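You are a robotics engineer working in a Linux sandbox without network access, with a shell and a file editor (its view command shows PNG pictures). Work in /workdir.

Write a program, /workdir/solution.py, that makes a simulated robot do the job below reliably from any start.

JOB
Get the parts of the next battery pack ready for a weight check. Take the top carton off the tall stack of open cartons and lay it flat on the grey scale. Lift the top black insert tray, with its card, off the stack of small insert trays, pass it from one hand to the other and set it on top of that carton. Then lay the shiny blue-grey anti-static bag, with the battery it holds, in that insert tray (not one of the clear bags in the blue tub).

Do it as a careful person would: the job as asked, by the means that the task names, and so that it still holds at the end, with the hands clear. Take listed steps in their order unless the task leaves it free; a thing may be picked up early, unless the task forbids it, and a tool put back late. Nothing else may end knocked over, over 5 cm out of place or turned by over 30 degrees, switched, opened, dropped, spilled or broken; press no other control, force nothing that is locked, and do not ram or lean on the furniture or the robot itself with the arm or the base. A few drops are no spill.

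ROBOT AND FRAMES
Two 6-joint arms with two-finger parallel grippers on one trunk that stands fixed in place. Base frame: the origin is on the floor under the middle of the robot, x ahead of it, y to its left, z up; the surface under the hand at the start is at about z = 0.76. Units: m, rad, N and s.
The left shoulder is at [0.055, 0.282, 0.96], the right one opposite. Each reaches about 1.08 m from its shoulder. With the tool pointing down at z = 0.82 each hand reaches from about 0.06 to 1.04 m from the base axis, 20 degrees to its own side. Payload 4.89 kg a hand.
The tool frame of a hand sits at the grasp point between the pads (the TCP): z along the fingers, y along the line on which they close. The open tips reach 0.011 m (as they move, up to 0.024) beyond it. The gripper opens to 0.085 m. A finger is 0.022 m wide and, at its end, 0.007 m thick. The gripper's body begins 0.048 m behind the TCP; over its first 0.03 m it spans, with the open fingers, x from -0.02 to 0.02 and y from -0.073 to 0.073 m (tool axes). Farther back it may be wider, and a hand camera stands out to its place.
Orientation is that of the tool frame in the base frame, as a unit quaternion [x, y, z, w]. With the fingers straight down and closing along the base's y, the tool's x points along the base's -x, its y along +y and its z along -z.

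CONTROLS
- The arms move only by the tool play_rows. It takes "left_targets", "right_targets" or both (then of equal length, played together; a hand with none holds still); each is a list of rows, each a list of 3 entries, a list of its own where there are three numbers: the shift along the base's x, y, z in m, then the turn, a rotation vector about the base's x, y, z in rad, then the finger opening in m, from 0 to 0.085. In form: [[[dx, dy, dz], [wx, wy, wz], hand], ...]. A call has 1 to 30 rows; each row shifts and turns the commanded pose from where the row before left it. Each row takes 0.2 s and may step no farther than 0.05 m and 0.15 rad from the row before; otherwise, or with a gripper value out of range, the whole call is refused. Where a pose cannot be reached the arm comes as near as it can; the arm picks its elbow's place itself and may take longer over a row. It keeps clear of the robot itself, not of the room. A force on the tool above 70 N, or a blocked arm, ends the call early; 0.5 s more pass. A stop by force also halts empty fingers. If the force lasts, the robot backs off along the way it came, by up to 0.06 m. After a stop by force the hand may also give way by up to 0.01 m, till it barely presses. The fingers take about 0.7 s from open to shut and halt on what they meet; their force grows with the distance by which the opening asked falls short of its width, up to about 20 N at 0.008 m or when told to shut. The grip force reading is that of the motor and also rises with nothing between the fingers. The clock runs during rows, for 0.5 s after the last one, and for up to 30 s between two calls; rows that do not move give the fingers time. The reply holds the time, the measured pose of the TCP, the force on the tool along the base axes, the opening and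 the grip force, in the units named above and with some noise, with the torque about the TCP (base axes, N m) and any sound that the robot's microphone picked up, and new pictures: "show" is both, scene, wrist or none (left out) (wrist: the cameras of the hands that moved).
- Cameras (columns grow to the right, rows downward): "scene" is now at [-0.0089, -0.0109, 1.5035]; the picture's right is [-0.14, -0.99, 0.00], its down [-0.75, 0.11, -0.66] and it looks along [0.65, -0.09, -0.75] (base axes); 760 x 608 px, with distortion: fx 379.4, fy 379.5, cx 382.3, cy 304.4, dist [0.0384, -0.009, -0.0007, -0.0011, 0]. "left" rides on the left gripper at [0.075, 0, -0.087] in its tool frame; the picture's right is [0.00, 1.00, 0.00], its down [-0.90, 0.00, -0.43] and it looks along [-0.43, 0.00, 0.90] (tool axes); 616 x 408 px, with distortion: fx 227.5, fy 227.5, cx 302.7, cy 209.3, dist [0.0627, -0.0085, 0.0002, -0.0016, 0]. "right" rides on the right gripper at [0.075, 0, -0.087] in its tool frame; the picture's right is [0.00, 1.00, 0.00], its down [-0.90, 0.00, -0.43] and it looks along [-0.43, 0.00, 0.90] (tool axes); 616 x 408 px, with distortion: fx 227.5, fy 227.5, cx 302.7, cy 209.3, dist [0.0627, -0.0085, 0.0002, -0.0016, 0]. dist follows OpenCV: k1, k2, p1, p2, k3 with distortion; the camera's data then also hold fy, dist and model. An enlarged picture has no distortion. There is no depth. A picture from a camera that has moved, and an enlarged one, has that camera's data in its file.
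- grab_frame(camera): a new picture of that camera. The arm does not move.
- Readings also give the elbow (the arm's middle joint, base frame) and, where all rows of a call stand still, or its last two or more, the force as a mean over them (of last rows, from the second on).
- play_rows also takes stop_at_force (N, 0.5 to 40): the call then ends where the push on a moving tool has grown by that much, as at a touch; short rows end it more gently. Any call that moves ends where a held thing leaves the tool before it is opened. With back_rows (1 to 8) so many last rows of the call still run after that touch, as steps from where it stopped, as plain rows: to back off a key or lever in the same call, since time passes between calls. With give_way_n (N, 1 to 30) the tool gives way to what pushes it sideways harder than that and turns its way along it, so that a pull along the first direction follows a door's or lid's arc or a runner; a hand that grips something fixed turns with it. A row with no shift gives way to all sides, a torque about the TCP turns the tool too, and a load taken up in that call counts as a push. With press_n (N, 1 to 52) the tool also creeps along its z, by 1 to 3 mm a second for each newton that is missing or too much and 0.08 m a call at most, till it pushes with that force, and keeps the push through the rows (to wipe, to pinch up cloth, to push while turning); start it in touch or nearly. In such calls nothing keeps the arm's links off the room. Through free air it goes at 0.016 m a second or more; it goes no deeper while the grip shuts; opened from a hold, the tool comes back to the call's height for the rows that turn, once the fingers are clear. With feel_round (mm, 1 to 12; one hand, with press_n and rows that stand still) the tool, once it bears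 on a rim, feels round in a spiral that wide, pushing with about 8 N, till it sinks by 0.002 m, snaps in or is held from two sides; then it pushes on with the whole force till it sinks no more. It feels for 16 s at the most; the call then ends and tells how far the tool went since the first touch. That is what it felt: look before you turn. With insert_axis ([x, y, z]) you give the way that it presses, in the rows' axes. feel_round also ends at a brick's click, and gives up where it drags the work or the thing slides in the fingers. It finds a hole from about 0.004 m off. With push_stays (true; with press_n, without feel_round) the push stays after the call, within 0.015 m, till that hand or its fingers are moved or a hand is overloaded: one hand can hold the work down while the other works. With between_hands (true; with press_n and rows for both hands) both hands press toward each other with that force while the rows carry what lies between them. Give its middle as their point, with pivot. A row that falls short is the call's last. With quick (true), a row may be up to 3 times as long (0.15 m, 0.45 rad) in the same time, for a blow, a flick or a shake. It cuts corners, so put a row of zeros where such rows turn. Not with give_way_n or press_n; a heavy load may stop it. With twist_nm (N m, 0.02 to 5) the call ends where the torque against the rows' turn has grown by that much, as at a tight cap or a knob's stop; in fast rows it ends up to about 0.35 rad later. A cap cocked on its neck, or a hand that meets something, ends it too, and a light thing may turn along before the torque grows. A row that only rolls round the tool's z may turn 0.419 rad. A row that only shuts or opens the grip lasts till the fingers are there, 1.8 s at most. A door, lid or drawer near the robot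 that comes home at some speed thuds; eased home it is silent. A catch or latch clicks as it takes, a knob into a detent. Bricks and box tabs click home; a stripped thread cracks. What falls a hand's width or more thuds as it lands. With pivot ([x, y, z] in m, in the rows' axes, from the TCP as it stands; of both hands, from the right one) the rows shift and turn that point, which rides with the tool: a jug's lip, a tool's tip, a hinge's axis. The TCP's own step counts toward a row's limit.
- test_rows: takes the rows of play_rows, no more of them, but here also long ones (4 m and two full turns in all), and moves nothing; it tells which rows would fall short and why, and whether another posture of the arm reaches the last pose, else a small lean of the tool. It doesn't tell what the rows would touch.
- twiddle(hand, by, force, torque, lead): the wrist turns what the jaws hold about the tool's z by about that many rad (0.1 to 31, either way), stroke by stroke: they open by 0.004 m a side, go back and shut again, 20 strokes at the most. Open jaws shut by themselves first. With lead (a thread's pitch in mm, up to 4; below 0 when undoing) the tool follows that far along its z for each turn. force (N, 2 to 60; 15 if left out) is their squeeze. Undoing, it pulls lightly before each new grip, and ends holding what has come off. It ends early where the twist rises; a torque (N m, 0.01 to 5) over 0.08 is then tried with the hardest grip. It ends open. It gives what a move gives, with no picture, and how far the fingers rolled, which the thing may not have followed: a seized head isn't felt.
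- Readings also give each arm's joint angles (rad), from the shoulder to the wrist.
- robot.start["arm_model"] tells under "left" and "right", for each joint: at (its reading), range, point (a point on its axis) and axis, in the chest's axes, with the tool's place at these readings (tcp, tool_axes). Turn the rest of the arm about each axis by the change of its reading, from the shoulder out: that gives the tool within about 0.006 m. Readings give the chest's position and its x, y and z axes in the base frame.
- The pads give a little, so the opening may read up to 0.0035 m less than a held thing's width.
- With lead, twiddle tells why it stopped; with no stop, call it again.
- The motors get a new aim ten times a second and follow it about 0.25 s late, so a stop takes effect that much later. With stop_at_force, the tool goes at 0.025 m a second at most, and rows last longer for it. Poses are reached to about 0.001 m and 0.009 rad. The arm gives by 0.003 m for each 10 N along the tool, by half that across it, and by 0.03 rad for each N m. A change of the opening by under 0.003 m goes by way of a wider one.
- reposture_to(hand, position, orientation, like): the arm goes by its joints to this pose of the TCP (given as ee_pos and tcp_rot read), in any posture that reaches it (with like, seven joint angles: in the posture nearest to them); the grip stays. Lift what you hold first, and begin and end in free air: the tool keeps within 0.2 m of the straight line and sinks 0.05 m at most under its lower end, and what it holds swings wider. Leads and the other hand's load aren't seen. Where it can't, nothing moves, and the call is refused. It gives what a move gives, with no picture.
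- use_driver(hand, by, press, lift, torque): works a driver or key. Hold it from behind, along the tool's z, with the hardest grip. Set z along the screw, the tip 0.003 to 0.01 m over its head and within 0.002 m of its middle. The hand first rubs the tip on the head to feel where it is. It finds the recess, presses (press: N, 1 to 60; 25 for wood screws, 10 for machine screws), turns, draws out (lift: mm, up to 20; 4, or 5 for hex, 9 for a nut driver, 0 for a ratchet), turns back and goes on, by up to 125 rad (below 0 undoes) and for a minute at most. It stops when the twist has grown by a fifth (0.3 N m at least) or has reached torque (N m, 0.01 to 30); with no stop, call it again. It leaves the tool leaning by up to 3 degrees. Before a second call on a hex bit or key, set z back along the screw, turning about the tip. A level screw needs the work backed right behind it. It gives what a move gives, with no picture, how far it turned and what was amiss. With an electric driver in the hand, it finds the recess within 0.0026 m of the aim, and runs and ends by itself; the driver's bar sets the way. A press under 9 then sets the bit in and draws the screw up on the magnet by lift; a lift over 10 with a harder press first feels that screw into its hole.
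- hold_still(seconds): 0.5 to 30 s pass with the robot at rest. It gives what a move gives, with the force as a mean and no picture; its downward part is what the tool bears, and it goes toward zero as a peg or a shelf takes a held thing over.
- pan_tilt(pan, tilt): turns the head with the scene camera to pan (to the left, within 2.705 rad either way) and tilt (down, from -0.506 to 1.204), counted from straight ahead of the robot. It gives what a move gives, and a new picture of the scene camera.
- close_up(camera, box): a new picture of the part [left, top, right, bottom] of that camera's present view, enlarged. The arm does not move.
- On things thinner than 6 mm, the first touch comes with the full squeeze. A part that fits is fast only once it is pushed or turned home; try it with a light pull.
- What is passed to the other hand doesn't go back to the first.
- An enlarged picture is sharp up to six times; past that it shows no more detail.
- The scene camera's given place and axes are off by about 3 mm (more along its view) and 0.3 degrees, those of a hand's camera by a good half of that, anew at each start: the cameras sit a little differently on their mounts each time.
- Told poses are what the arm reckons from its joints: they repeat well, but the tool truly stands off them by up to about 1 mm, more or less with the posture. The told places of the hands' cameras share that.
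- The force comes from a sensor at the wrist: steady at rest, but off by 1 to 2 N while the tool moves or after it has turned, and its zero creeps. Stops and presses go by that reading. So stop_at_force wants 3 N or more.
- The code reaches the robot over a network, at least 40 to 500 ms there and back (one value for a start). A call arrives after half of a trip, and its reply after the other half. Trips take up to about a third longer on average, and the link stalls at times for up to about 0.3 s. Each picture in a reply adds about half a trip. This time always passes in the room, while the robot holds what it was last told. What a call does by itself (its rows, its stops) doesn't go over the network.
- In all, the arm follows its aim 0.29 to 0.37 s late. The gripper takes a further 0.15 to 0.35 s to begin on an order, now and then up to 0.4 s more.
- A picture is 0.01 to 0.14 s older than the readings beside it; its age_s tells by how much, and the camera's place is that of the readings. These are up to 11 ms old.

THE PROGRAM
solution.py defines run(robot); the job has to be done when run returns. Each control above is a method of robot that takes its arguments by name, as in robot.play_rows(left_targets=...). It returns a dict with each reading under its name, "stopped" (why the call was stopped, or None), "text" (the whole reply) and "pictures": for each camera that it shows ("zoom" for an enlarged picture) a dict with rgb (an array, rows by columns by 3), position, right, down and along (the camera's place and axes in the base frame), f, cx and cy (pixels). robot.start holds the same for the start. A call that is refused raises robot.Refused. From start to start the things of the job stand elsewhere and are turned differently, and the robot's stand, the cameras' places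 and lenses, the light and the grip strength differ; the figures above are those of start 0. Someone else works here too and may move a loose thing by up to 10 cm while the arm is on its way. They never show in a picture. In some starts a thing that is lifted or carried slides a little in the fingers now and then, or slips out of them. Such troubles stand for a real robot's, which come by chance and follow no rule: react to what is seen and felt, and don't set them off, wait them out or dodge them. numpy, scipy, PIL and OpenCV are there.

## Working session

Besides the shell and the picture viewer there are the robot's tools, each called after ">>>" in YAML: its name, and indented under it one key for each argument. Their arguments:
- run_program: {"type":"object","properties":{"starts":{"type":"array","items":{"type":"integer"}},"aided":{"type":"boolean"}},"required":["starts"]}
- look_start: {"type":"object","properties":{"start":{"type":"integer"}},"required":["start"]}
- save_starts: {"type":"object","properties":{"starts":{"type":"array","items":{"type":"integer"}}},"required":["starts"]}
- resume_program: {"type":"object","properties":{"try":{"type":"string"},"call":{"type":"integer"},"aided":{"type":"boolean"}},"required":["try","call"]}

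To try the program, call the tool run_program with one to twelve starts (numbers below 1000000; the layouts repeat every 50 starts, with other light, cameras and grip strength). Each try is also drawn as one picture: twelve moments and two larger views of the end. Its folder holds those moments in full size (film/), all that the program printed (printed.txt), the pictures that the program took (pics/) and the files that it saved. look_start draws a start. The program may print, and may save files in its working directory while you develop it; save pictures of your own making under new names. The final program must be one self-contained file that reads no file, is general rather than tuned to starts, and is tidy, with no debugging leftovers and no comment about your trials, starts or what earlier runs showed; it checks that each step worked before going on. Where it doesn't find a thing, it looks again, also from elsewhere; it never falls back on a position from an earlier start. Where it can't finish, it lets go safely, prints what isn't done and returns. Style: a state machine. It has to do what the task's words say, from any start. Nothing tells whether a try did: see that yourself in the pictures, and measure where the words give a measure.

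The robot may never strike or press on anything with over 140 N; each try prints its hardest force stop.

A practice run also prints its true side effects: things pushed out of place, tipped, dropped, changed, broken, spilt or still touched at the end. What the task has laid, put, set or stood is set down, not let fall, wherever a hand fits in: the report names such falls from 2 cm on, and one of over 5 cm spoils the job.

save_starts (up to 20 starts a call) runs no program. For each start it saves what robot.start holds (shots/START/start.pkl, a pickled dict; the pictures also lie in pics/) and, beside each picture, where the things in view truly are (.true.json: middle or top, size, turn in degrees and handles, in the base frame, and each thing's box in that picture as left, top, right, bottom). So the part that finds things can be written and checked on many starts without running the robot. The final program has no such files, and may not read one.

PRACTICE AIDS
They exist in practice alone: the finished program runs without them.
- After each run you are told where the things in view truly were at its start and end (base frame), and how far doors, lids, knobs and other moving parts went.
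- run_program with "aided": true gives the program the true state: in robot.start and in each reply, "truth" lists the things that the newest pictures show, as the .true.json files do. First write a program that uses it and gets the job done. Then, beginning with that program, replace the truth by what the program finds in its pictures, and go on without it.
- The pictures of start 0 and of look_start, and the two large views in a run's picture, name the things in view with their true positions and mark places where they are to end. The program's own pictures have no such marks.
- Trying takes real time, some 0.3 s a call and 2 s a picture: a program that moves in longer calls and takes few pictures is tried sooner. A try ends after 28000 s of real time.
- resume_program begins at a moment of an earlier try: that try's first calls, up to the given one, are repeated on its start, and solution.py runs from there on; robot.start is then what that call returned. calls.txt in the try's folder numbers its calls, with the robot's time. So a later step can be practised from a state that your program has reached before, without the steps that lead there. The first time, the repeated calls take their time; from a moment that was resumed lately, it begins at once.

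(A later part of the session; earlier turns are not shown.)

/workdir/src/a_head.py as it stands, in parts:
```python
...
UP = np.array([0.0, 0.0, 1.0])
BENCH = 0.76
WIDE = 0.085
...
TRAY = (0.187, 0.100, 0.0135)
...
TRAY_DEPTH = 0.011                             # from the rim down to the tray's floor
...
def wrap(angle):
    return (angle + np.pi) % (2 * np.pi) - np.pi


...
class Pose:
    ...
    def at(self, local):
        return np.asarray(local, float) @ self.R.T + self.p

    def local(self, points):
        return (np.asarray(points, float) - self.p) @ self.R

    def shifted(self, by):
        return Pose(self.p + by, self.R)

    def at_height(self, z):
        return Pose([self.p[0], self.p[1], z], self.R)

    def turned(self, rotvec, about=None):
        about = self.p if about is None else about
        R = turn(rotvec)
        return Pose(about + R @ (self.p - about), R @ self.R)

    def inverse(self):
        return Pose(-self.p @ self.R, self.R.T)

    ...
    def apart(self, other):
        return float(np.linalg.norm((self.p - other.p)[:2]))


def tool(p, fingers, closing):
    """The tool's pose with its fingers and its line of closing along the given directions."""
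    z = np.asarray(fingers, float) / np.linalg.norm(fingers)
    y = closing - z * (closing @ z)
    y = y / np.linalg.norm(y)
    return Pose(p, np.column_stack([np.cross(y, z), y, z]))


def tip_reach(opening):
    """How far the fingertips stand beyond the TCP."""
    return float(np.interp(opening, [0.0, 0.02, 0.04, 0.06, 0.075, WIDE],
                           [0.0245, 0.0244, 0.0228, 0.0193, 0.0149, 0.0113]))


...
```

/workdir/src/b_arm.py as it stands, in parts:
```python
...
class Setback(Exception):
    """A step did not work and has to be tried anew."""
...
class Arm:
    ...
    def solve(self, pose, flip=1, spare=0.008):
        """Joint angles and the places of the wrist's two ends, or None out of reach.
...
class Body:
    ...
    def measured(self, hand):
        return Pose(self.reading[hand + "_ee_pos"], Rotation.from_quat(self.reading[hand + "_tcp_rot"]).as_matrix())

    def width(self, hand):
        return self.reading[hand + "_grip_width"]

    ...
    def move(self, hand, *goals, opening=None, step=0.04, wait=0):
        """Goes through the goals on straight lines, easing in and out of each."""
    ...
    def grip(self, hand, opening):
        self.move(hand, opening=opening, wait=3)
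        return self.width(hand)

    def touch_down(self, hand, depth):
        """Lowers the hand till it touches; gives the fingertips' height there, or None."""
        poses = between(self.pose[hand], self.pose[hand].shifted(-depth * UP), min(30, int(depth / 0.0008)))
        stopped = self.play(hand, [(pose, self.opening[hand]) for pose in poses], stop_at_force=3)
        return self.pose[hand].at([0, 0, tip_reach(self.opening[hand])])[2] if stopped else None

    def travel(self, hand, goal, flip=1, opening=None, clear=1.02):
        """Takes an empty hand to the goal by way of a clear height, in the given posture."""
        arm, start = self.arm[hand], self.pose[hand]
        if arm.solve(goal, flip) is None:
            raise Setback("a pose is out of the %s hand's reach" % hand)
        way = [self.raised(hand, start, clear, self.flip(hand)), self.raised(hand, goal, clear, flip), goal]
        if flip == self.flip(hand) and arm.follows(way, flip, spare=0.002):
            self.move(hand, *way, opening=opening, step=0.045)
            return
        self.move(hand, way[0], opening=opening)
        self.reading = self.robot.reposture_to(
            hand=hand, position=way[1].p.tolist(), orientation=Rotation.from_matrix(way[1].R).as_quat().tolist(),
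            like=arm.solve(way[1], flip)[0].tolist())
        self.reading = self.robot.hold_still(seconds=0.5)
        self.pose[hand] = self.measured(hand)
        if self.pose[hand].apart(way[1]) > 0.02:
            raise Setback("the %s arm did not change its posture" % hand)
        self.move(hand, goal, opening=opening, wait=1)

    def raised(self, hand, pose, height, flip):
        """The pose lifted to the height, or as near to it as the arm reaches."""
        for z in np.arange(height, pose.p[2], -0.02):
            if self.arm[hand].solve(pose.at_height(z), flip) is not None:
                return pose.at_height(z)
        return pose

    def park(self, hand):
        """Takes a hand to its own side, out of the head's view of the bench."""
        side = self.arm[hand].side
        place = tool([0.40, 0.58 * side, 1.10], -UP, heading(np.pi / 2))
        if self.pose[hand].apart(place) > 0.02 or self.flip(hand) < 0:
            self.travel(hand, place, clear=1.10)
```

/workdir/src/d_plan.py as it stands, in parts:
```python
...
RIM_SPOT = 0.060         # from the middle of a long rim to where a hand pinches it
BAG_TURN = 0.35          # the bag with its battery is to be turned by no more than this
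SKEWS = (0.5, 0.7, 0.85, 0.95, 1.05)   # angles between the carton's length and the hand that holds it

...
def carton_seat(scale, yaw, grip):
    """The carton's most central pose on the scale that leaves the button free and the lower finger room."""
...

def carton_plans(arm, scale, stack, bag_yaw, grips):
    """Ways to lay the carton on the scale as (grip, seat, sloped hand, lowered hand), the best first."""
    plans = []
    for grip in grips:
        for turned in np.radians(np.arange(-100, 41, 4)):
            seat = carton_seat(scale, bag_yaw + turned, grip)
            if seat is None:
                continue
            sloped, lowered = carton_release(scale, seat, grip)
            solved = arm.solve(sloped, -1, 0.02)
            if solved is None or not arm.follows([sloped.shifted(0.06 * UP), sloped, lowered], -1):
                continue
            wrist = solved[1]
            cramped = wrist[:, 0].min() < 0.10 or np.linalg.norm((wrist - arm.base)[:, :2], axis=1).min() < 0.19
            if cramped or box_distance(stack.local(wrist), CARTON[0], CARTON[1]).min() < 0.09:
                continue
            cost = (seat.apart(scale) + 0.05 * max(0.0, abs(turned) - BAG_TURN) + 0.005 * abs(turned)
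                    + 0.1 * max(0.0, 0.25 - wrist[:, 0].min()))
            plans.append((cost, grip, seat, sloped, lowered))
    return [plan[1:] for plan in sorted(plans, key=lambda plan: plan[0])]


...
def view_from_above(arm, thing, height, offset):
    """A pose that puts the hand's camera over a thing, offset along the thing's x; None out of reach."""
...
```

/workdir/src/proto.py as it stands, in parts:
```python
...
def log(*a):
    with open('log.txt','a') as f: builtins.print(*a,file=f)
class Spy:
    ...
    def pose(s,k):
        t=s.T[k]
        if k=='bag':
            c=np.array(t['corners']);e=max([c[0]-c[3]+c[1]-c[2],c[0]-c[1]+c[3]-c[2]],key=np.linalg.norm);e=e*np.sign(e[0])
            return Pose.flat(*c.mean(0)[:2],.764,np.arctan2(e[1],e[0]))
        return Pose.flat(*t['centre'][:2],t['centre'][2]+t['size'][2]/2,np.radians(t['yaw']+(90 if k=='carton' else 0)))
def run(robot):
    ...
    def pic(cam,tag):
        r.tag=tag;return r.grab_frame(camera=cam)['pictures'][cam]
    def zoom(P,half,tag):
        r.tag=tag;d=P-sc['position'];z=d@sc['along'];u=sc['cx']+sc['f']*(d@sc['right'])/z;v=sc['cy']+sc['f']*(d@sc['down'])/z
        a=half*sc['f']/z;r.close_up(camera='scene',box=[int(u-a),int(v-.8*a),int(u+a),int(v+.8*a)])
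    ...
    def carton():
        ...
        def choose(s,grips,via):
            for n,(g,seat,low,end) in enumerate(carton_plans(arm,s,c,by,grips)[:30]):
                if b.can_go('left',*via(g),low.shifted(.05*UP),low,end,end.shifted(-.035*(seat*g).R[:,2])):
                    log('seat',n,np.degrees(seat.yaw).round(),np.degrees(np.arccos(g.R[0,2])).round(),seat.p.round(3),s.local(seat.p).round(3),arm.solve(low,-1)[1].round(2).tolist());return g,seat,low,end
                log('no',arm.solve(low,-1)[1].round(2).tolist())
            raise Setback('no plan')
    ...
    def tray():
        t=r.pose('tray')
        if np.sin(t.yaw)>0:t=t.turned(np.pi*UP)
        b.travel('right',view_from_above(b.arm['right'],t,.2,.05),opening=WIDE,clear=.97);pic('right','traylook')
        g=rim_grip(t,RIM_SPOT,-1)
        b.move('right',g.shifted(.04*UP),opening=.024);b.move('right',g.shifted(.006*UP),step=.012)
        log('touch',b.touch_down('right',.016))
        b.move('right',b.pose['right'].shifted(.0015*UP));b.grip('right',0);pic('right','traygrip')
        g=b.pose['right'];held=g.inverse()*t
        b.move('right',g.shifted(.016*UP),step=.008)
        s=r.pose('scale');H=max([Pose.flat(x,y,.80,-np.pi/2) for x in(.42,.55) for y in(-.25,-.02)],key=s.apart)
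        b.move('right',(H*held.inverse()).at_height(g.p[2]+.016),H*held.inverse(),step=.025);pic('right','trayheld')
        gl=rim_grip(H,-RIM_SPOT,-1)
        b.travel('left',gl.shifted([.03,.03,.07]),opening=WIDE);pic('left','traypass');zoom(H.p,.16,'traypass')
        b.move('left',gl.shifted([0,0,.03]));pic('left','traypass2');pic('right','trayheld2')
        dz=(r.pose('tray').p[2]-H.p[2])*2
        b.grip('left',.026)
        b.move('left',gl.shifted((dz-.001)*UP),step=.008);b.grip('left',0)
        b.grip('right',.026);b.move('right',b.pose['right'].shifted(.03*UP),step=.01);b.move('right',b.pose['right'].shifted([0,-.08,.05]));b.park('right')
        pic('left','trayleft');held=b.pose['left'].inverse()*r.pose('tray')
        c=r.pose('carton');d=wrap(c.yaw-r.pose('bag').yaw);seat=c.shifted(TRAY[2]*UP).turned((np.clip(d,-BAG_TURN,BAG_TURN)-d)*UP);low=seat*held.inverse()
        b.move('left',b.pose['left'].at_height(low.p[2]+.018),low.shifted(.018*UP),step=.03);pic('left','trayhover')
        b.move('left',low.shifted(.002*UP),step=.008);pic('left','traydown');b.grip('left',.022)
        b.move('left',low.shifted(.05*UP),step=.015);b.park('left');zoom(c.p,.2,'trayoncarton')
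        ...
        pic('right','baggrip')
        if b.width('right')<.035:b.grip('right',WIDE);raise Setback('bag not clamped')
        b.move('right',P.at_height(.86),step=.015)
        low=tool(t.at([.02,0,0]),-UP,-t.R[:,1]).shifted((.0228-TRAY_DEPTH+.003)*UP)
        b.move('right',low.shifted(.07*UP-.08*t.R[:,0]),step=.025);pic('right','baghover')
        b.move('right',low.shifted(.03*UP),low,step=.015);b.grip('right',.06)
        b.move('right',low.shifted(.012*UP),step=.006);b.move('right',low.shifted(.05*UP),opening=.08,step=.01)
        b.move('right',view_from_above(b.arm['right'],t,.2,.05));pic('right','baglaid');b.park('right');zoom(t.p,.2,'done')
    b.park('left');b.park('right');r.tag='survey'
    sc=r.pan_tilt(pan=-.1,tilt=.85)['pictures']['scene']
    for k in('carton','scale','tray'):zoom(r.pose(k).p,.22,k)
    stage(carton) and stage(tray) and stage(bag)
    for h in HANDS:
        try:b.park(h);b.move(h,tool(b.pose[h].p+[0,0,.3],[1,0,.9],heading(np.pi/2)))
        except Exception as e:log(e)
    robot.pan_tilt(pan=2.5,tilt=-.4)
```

```bash
cd /workdir; cat pk.py dev.py lib.py; cat src/x3.py; ls runs/015 runs/015/* | head -80
```

```text
import sys,pickle,cv2,numpy as np,glob
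def load(f):
    d=pickle.load(open(f,'rb'));d['pic']['rgb']=cv2.imdecode(d['pic']['png'],1);return d
def montage(ims,cols,w,out,labels=None):
    h=max(int(im.shape[0]*w/im.shape[1]) for im in ims)
    rows=(len(ims)+cols-1)//cols;M=np.zeros((rows*h,cols*w,3),np.uint8)
    for i,im in enumerate(ims):
        if im.ndim==2: im=np.dstack([im]*3)
        hh=int(im.shape[0]*w/im.shape[1]);r=cv2.resize(np.clip(im,0,255).astype(np.uint8),(w,hh),interpolation=cv2.INTER_AREA if w<im.shape[1] else cv2.INTER_CUBIC)
        if labels:cv2.putText(r,labels[i],(4,14),0,.45,(255,255,0),1,cv2.LINE_AA)
        M[i//cols*h:i//cols*h+hh,i%cols*w:(i%cols+1)*w]=r
    cv2.imwrite(out,M[...,::-1])
if __name__=='__main__':
    fs=sys.argv[3:]
    montage([load(f)['pic']['rgb'] for f in fs],int(sys.argv[1]),int(sys.argv[2]),'v/m.png',[f.split('runs/')[-1][:-4] for f in fs])
import pickle,json,glob,time,sys
import numpy as np
for f in ('a_head','b_arm','c_eye','d_plan'):
    try: src=open(f'/workdir/src/{f}.py').read()
    except FileNotFoundError: continue
    exec(compile(src,f'/workdir/src/{f}.py','exec'))
from pk import load,montage
def shot(s):
    d=pickle.load(open(f'/workdir/shots/{s}/start.pkl','rb'));T={}
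    for f in sorted(glob.glob(f'/workdir/shots/{s}/**/*scene*.true.json',recursive=True))+glob.glob(f'/workdir/shots/{s}/**/*.true.json',recursive=True):
        j=json.load(open(f));j=j if isinstance(j,list) else j.get('things',j)
        for t in j:T.setdefault(t['name'],t)
    return d,T
import numpy as np, cv2, pickle
from scipy.spatial.transform import Rotation as Rot
DOWN=np.array([[-1.,0,0],[0,1,0],[0,0,-1]])
def rz(a): return Rot.from_rotvec([0,0,a]).as_matrix()
def ry(a): return Rot.from_rotvec([0,a,0]).as_matrix()
def rx(a): return Rot.from_rotvec([a,0,0]).as_matrix()
def frame(z,y):
    z=np.array(z,float);z/=np.linalg.norm(z);y=np.array(y,float);y-=z*(y@z);y/=np.linalg.norm(y)
    return np.column_stack([np.cross(y,z),y,z])
def project(p,P):
    P=np.atleast_2d(np.asarray(P,float))-p['position']
    z=P@np.asarray(p['along']);x=P@np.asarray(p['right'])/z;y=P@np.asarray(p['down'])/z
    if p.get('dist') is not None:
        k1,k2,p1,p2,k3=p['dist'];r=x*x+y*y;g=1+r*(k1+r*(k2+r*k3))
        x,y=x*g+2*p1*x*y+p2*(r+2*x*x),y*g+p1*(r+2*y*y)+2*p2*x*y
    return np.column_stack([p['cx']+p['f']*x,p['cy']+p.get('fy',p['f'])*y])
class B:
    def __init__(s,robot):
        s.r=robot;s.last=robot.start;s.open={h:min(.085,max(0,robot.start[h+'_grip_width'])) for h in('left','right')};s.n=0
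    def pose(s,h): return np.array(s.last[h+'_ee_pos']),Rot.from_quat(s.last[h+'_tcp_rot']).as_matrix()
    def save(s,name,p):
        cv2.imwrite(name+'.png',p['rgb'][...,::-1]);pickle.dump(p,open(name+'.pkl','wb'))
    def move(s,h,p=None,R=None,g=None,step=.04,turn=.12,wait=0,**kw):
        p0,R0=s.pose(h)
        d=np.zeros(3) if p is None else np.array(p)-p0
        w=np.zeros(3) if R is None else Rot.from_matrix(R@R0.T).as_rotvec()
        if g is not None:s.open[h]=g
        n=max(1,int(np.ceil(max(np.linalg.norm(d)/step,np.linalg.norm(w)/turn))))
        rows=[[list(d/n),list(w/n),s.open[h]]]*n+[[[0,0,0],[0,0,0],s.open[h]]]*wait
        for i in range(0,len(rows),30):
            s.last=s.r.play_rows(**{h+'_targets':rows[i:i+30]},**kw)
            if s.last['stopped']:print('STOP',s.last['stopped']);break
        s.rep(h)
        return s.last
    def rep(s,h):
        l=s.last;print(h,'t',l['clock'],l[h+'_ee_pos'],'F',l[h+'_wrist_force'],'T',l[h+'_ft_torque'],'w',l[h+'_grip_width'],l[h+'_grip_force'],'q',l[h+'_joint angles'])
    def grab(s,cam,name=None):
        r=s.r.grab_frame(camera=cam);p=r['pictures'][cam];s.truth=r.get('truth')
        if name:s.save(name,p)
        return p
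    def zoom(s,cam,ref,P,half,name=None):
        u,v=project(ref,P)[0];H,W=ref['rgb'].shape[:2]
        a=half;b=half*H/W
        u=np.clip(u,a,W-a);v=np.clip(v,b,H-b)
        r=s.r.close_up(camera=cam,box=[int(u-a),int(v-b),int(u+a),int(v+b)]);p=r['pictures']['zoom'];s.truth=r.get('truth')
        if name:s.save(name,p)
        return p
def wrap(a): return (a+np.pi)%(2*np.pi)-np.pi
def ik(h,p,R,s=1):
    sg=1 if h=='left' else -1
    base=np.array([.06,.42*sg,.96]);d4=-.134*sg
    z=R[:,2];W=np.array(p)-.242*z-base
    D2=W[0]**2+W[1]**2
    if D2<d4*d4:return None
    rho=np.sqrt(D2-d4*d4);psi=np.arctan2(W[1],W[0])-np.arctan2(d4,rho)
    er=np.array([np.cos(psi),np.sin(psi),0]);en=np.array([-er[1],er[0],0])
    zr,zn,zv=z@er,z@en,z[2]
    s6=s*np.hypot(zr,zv);q6=np.arctan2(s6,-sg*zn)
    phi=np.arctan2(-zr*s,-zv*s)
    a5=np.cos(phi)*er-np.sin(phi)*np.array([0,0,1])
    r,v=rho-.1*np.cos(phi),W[2]+.1*np.sin(phi)
    c=(r*r+v*v-.425**2-.392**2)/(2*.425*.392)
    if abs(c)>1:return None
    q4=np.arccos(c);q2=np.arctan2(r,v)-np.arctan2(.392*np.sin(q4),.425+.392*c)
    q5=wrap(q2+q4-phi-1.8)+1.8
    q7=-sg*np.arctan2(np.cross(-a5,R[:,0])@z,-a5@R[:,0])
    return np.array([-sg*psi,q2,0,q4,q5,q6,q7])
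def side(head,tilt,up=1):
    z=[np.cos(head)*np.cos(tilt),np.sin(head)*np.cos(tilt),-np.sin(tilt)]
    return frame(z,[0,0,up])
def repost(b,h,p,R,s):
    q=ik(h,p,R,s);print('repost',q.round(2))
    b.last=b.r.reposture_to(hand=h,position=list(p),orientation=list(Rot.from_matrix(R).as_quat()),like=list(q));b.rep(h)
def tr(b,*names):
    for t in b.truth or []:
        if any(n in t['name'] for n in names):
            print('   T',{k:v for k,v in t.items() if k in('name','centre','top','yaw','tilt','foot_top_z','top_z') or (k=='corners' and 'bag' in t['name'])})
def short(s,h):
    l=s.last;print(h[0],l['clock'],l[h+'_ee_pos'],'F',l[h+'_wrist_force'],'w',l[h+'_grip_width'],l[h+'_grip_force'])
B.rep=short
def reach(g): return np.interp(g,[0,.02,.04,.06,.075,.085],[.0245,.0244,.0228,.0193,.0149,.0113])
def find(b,name):
    return [t for t in b.truth if t['name']==name or (name=='bag' and 'filled' in t['name'])]
import builtins
def print(*a,**k):
    with open('log.txt','a') as f: builtins.print(*a,file=f)
def quiet_end(b):
    b.r.pan_tilt(pan=2.5,tilt=-.4)
KEY={0.4526:16,0.4505:29,0.502:11,0.5238:20,0.4768:22}
def quiet(robot,b):
    for h in HANDS:
        try:b.park(h);b.move(h,tool(b.pose[h].p+[0,0,.3],[1,0,.9],heading(np.pi/2)))
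        except Exception as e:log(e)
    robot.pan_tilt(pan=2.5,tilt=-.4)
def run(robot):
    r=Spy(robot);b=Body(r)
    mode=EXP[KEY[robot.start['left_ee_pos'][0]]]
    b.park('left');b.park('right');sc=r.pan_tilt(pan=-.1,tilt=.85)['pictures']['scene']
    g=r.pose('bag').turned(np.pi*UP);a=g.R[:,0];n=-g.R[:,1]
    M=np.array([-.2,-.05,0])
    def zoom(P,tag,half=.12):
        r.tag=tag;d=P-sc['position'];z=d@sc['along'];u=sc['cx']+sc['f']*(d@sc['right'])/z;v=sc['cy']+sc['f']*(d@sc['down'])/z
        k=half*sc['f']/z;rep=r.close_up(camera='scene',box=[int(u-k),int(v-.8*k),int(u+k),int(v+.8*k)])
        for t in rep['truth']:
            if 'bag' in t['name'] or 'battery' in t['name'] and 'carton' not in t['name']:log('T',tag,t['name'],t['centre'],t.get('top_z'),t.get('tilt'),b.width('right'),b.squeeze('right'))
    def pic(tag):
        r.tag=tag;rep=r.grab_frame(camera='right')
        for t in rep['truth']:
            if 'battery' in t['name'] and 'carton' not in t['name'] and t['centre'][1]>-.2 and t['centre'][0]<.9:log('T',tag,t['name'],t['centre'],t.get('yaw'),t.get('tilt'))
    def close(G,ws,press=.0015,floor=0):
        for w in ws:
            P=G.at_height(BENCH+tip_reach(max(w,floor))-press)
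            b.play('right',[(b.pose['right'],w)]+[(q,w) for q in between(b.pose['right'],P,2)])
        return P
    def land(G,w,press=-.0007):
        G=G.at_height(BENCH+tip_reach(w)-press)
        b.travel('right',G.shifted(.025*UP),opening=w,clear=.9);b.move('right',G,step=.008);return G
    def hang(P):
        pic('grip');zoom(g.p,'grip')
        b.move('right',P.shifted(.04*UP),step=.008);zoom(g.p+.03*UP,'half')
        b.move('right',P.shifted(.14*UP-.03*a),step=.012);zoom(g.p+.08*UP,'up')
        Q=P.shifted(M)
        b.move('right',Q.shifted(.14*UP-.09*a),step=.02)
        b.move('right',*[Q.shifted((.11*np.sin(t)+.002)*UP-.1*(1-np.cos(t))*a) for t in(1.3,.9,.45,0)],step=.012)
        b.grip('right',.05);return Q
    w,off,side,extra=mode
    b.travel('left',tool(g.p+[-.06,.14,.09],[0,-1,-.9],np.array([1.,0,0])),opening=WIDE) if 0 else None
    for k in range(3):
        g=r.pose('bag').turned(np.pi*UP);a=g.R[:,0];n=-g.R[:,1];M=np.array([[-.17,.02,0],[.13,.06,0],[-.13,-.04,0]][k])
        G=tool(g.at([off,side,0]),-UP,n).at_height(BENCH+tip_reach(w)+.006)
        try:
            b.travel('right',G.shifted(.02*UP),opening=w,clear=.85);b.move('right',G,step=.01)
            z=b.touch_down('right',.012);b.move('right',b.pose['right'].shifted(extra*UP));b.grip('right',0);P=b.pose['right']
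            f=b.reading['right_wrist_force'][2]
            b.move('right',P.shifted(.12*UP-.015*a),step=.012);f-=b.reading['right_wrist_force'][2]
            if k==0:pic('up')
            Q=P.shifted(M);b.move('right',Q.shifted(.12*UP-.015*a).turned(-1.2*UP),step=.025);zoom(g.p+M+.08*UP,'up')
            t=r.T['bag'];low=np.array(t['corners'])[:,2].min()-.88
            b.move('right',Q.shifted(.12*UP-.015*a),step=.025)
            wd=b.width('right'),b.squeeze('right')
            b.move('right',Q.shifted(.07*UP-.015*a),Q.shifted(.006*UP),step=.012);b.grip('right',.04)
            b.move('right',b.pose['right'].shifted(.06*UP),step=.015);b.move('right',tool(g.at([-.03,0,.1])+M,-UP,n),opening=WIDE);pic('end')
            e=r.pose('bag').turned(np.pi*UP)
            log('R',k,'touch %.4f press %.1f'%(z,f),wd,'hang %.3f'%low,'dev',(g.shifted(M).local(e.p)*1000).round()[:2],'yaw %.0f'%np.degrees(wrap(e.yaw-g.yaw)),r.T['bag']['centre'][2],r.T['bag']['top_z'])
        except Setback as e:log('SETBACK',e)
    quiet(robot,b)ls: cannot access 'runs/015': No such file or directory
ls: cannot access 'runs/015/*': No such file or directory
```

View /workdir/start0/pics/000_scene.png

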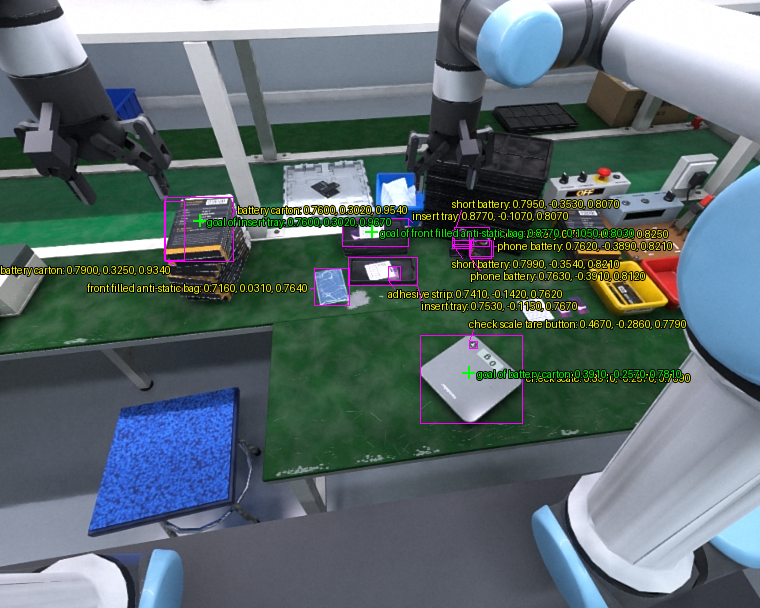

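```bash
cd /workdir; ls runs/015_start11 runs/018_start11; cat runs/018_start*/log.txt | grep -E "^R|SETBACK"; head -3 solution.py; grep -n "^EXP" solution.py
```

```text
runs/015_start11:
01_survey_scene.pkl
02_carton_zoom.pkl
03_scale_zoom.pkl
04_tray_zoom.pkl
05_cartonlook_left.pkl
06_cartonside_left.pkl
07_cartongrip_left.pkl
08_cartonheld_left.pkl
09_scalehover_left.pkl
10_scalehover_zoom.pkl
11_cartondown_left.pkl
12_cartonlaid_left.pkl
13_cartononscale_zoom.pkl
14_traylook_right.pkl
15_traygrip_right.pkl
16_trayheld_right.pkl
17_traypass_left.pkl
18_traypass_zoom.pkl
19_traypass2_left.pkl
20_trayheld2_right.pkl
21_trayleft_left.pkl
22_trayhover_left.pkl
23_traydown_left.pkl
24_trayoncarton_zoom.pkl
25_traylaid_right.pkl
26_baglook_right.pkl
27_bagnear_right.pkl
28_baggrip_right.pkl
29_baghover_right.pkl
30_baglaid_right.pkl
31_done_zoom.pkl
calls.txt
film
film.png
log.txt
pics
printed.txt
solution.py

runs/018_start11:
01__scene.pkl
02_up_right.pkl
03_up_zoom.pkl
04_end_right.pkl
05_up_zoom.pkl
06_end_right.pkl
07_up_zoom.pkl
08_end_right.pkl
calls.txt
film
film.png
log.txt
pics
printed.txt
solution.py
R 0 touch 0.7605 press 4.6 (0.0016, 3.5) hang -0.070 dev [ 6. -3.] yaw 4 0.767 0.784
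R 1 touch 0.7605 press 6.7 (0.002, 5.2) hang -0.062 dev [ 4. -0.] yaw -7 0.77 0.792
R 2 touch 0.7592 press 6.4 (0.0016, 40.0) hang -0.060 dev [-1.  7.] yaw -11 0.771 0.793
R 0 touch 0.7624 press 2.7 (0.0016, 34.2) hang -0.086 dev [9. 1.] yaw 5 0.767 0.779
R 1 touch 0.7615 press 3.0 (0.0013, 34.2) hang -0.074 dev [ 7. -7.] yaw 6 0.766 0.779
R 2 touch 0.7610 press 3.9 (0.0016, 8.9) hang -0.082 dev [ 5. -5.] yaw 8 0.767 0.781
R 0 touch 0.7613 press 0.8 (0.0, 20.0) hang -0.119 dev [-167.   38.] yaw 0 0.763 0.769
SETBACK the hand fell short of its pose
R 2 touch 0.7608 press 0.4 (0.0, 20.3) hang -0.119 dev [-133.  -26.] yaw 0 0.764 0.769
R 0 touch 0.7635 press 3.3 (0.0015, 30.7) hang -0.063 dev [6. 2.] yaw -4 0.767 0.783
R 1 touch 0.7630 press 1.1 (0.0011, 30.6) hang -0.084 dev [3. 2.] yaw 0 0.767 0.781
R 2 touch 0.7615 press 2.8 (0.0015, 11.3) hang -0.030 dev [-0. -1.] yaw -9 0.767 0.786
R 0 touch 0.7632 press 0.7 (0.0, 35.9) hang -0.119 dev [-167.   38.] yaw -0 0.763 0.769
SETBACK the hand fell short of its pose
R 2 touch 0.7618 press 2.5 (0.0004, 0.1) hang -0.118 dev [-134.  -27.] yaw 0 0.763 0.77
"""Gets the parts of a battery pack ready for a weight check.

The left hand takes the top carton by its overhanging end and lays it on the
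424:EXP={16:(.036,.053,0,0),11:(.05,.053,0,.001),29:(.026,.053,0,0),20:(.036,.058,.003,.001),22:(.036,.048,-.003,.001)}
```

```bash
cd /workdir; python3 pk.py 3 616 runs/015_start11/{05,06,08,09,14,16,17,19,21,22,25,26}_*.pkl
```

```text
(no output)
```

View /workdir/v/m.png

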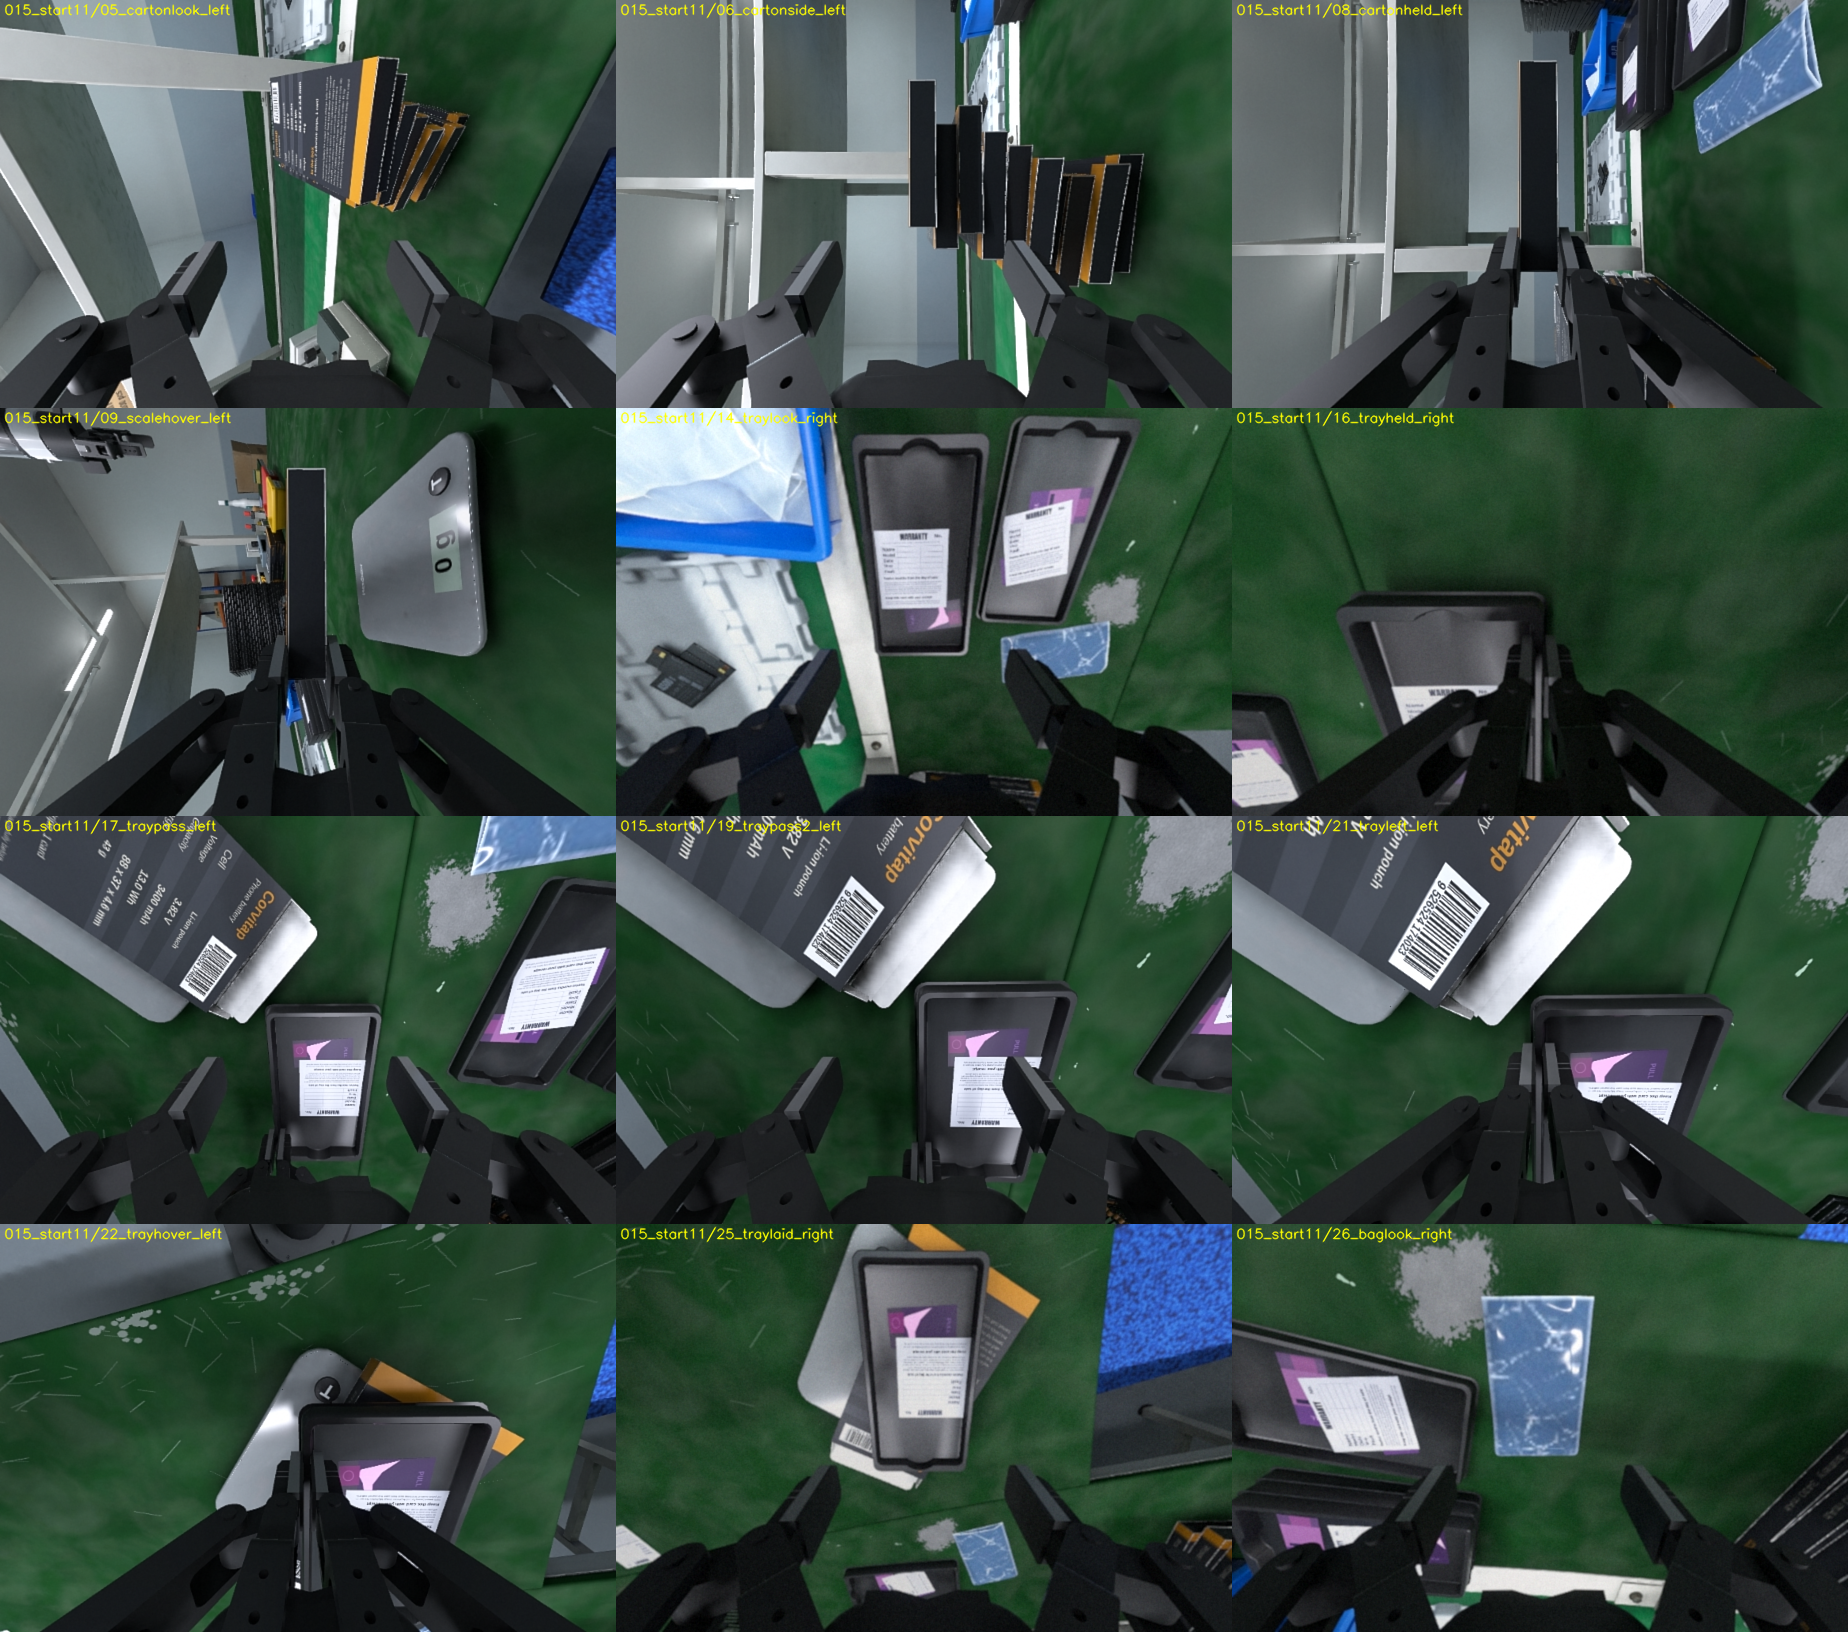

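```bash
cd /workdir/src; python3 - <<'E'
import re
s=open('b_arm.py').read()
old=s[s.index("        self.move(hand, way[0], opening=opening)\n"):s.index("    def raised(")]
new='''        self.move(hand, way[0], opening=opening)
        for shift in ([0, 0, 0], [-0.04, 0.03, 0.04], [-0.08, -0.04, 0.08], [-0.12, 0.08, 0.14], [0.0, -0.1, 0.14]):
            if self.reposture(hand, way[1].shifted(np.multiply(shift, [1, arm.side, 1])), flip):
                self.move(hand, way[1], goal, opening=opening, wait=1)
                return
        raise Setback("the %s arm found no way to change its posture" % hand)

    def reposture(self, hand, goal, flip):
        """Goes by the joints to the goal; tells whether the hand got there."""
        solved = self.arm[hand].solve(goal, flip)
        if solved is None:
            return False
        try:
            self.robot.reposture_to(hand=hand, position=goal.p.tolist(), like=solved[0].tolist(),
                                    orientation=Rotation.from_matrix(goal.R).as_quat().tolist())
        except self.robot.Refused:
            return False
        self.reading = self.robot.hold_still(seconds=0.5)
        self.pose[hand] = self.measured(hand)
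        return self.pose[hand].apart(goal) < 0.02

'''
s=s.replace(old,new);open('b_arm.py','w').write(s)
s=open('d_plan.py').read()
s=s.replace("BAG_TURN = 0.35          # the bag with its battery is to be turned by no more than this\n","")
s=s.replace("def carton_plans(arm, scale, stack, bag_yaw, grips):","def carton_plans(arm, scale, stack, grips):")
s=s.replace("""        for turned in np.radians(np.arange(-100, 41, 4)):
            seat = carton_seat(scale, bag_yaw + turned, grip)""","""        for yaw in np.radians(np.arange(-100, 61, 4)):
            seat = carton_seat(scale, yaw, grip)""")
s=s.replace("""            cost = (seat.apart(scale) + 0.05 * max(0.0, abs(turned) - BAG_TURN) + 0.005 * abs(turned)
                    + 0.1 * max(0.0, 0.25 - wrist[:, 0].min()))""","""            cost = seat.apart(scale) + 0.004 * abs(wrap(yaw - stack.yaw)) + 0.1 * max(0.0, 0.25 - wrist[:, 0].min())""")
open('d_plan.py','w').write(s)
s=open('proto.py').read()
s=s.replace("carton_plans(arm,s,c,by,grips)","carton_plans(arm,s,c,grips)")
s=s.replace("d=wrap(c.yaw-r.pose('bag').yaw);seat=c.shifted(TRAY[2]*UP).turned((np.clip(d,-BAG_TURN,BAG_TURN)-d)*UP);low=seat*held.inverse()",
"now=b.pose['left']*held;seat=min([c.shifted(TRAY[2]*UP).turned(a*UP) for a in(0,np.pi)],key=lambda q:abs(wrap(q.yaw-now.yaw)));low=seat*held.inverse()")
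old=s[s.index("        for k in range(3):\n            g=r.pose('bag')"):s.index("    b.park('left');b.park('right');r.tag='survey'")]
new='''        g=r.pose('bag').turned(np.pi*UP)
        b.travel('right',view_from_above(b.arm['right'],g,.18,.05),opening=WIDE,clear=.93);pic('right','baglook')
        g=r.pose('bag').turned(np.pi*UP);off=.0555
        G=tool(g.at([off,0,0]),-UP,-g.R[:,1]).at_height(BENCH+tip_reach(.05)+.006)
        b.move('right',G.shifted(.03*UP));pic('right','bagnear');b.move('right',G.shifted(.02*UP),opening=.05,wait=2);b.move('right',G,step=.01)
        log('touch',b.touch_down('right',.012));b.grip('right',0);P=b.pose['right'];pic('right','baggrip')
        b.move('right',P.shifted(.012*UP),step=.006)
        if b.width('right')<.0007:b.grip('right',.05);raise Setback('bag not pinched')
        arc=lambda Q,a,hs:[Q.shifted(h*UP-(.11-np.sqrt(.11**2-min(h,.07)**2))*a) for h in hs]
        b.move('right',*arc(P,g.R[:,0],[.04,.07,.11]),step=.012);pic('right','bagheld');zoom(g.p+.05*UP,.14,'bagheld')
        t=r.pose('tray');t=min([t,t.turned(np.pi*UP)],key=lambda q:abs(wrap(q.yaw-g.yaw)))
        low=tool(t.at([off-.003,0,0]),-UP,-t.R[:,1]).shifted((tip_reach(0)-TRAY_DEPTH+.004)*UP)
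        top=arc(low,t.R[:,0],[.11])[0]
        b.move('right',b.pose['right'].at_height(top.p[2]),top,step=.025);pic('right','baghover');zoom(t.p+.03*UP,.16,'baghover')
        b.move('right',*arc(low,t.R[:,0],[.07,.04,0]),step=.012);pic('right','bagdown');b.grip('right',.04)
        b.move('right',low.shifted(.05*UP),step=.012)
        b.move('right',view_from_above(b.arm['right'],t,.2,.05),opening=WIDE);pic('right','baglaid');b.park('right');zoom(t.p,.2,'done')
        e=r.pose('bag');t=r.pose('tray');log('RESULT bag in tray',(t.local(e.p)*1000).round(),np.degrees(wrap(2*(e.yaw-t.yaw))/2).round(),r.T['bag']['centre'],r.T['bag']['top_z'],(t.local(r.T['bag']['corners'])*1000).round().tolist())
'''
s=s.replace(old,new);open('proto.py','w').write(s)
E
cat a_head.py b_arm.py d_plan.py proto.py > ../solution.py; python3 -m py_compile ../solution.py
```

```text
(no output)
```

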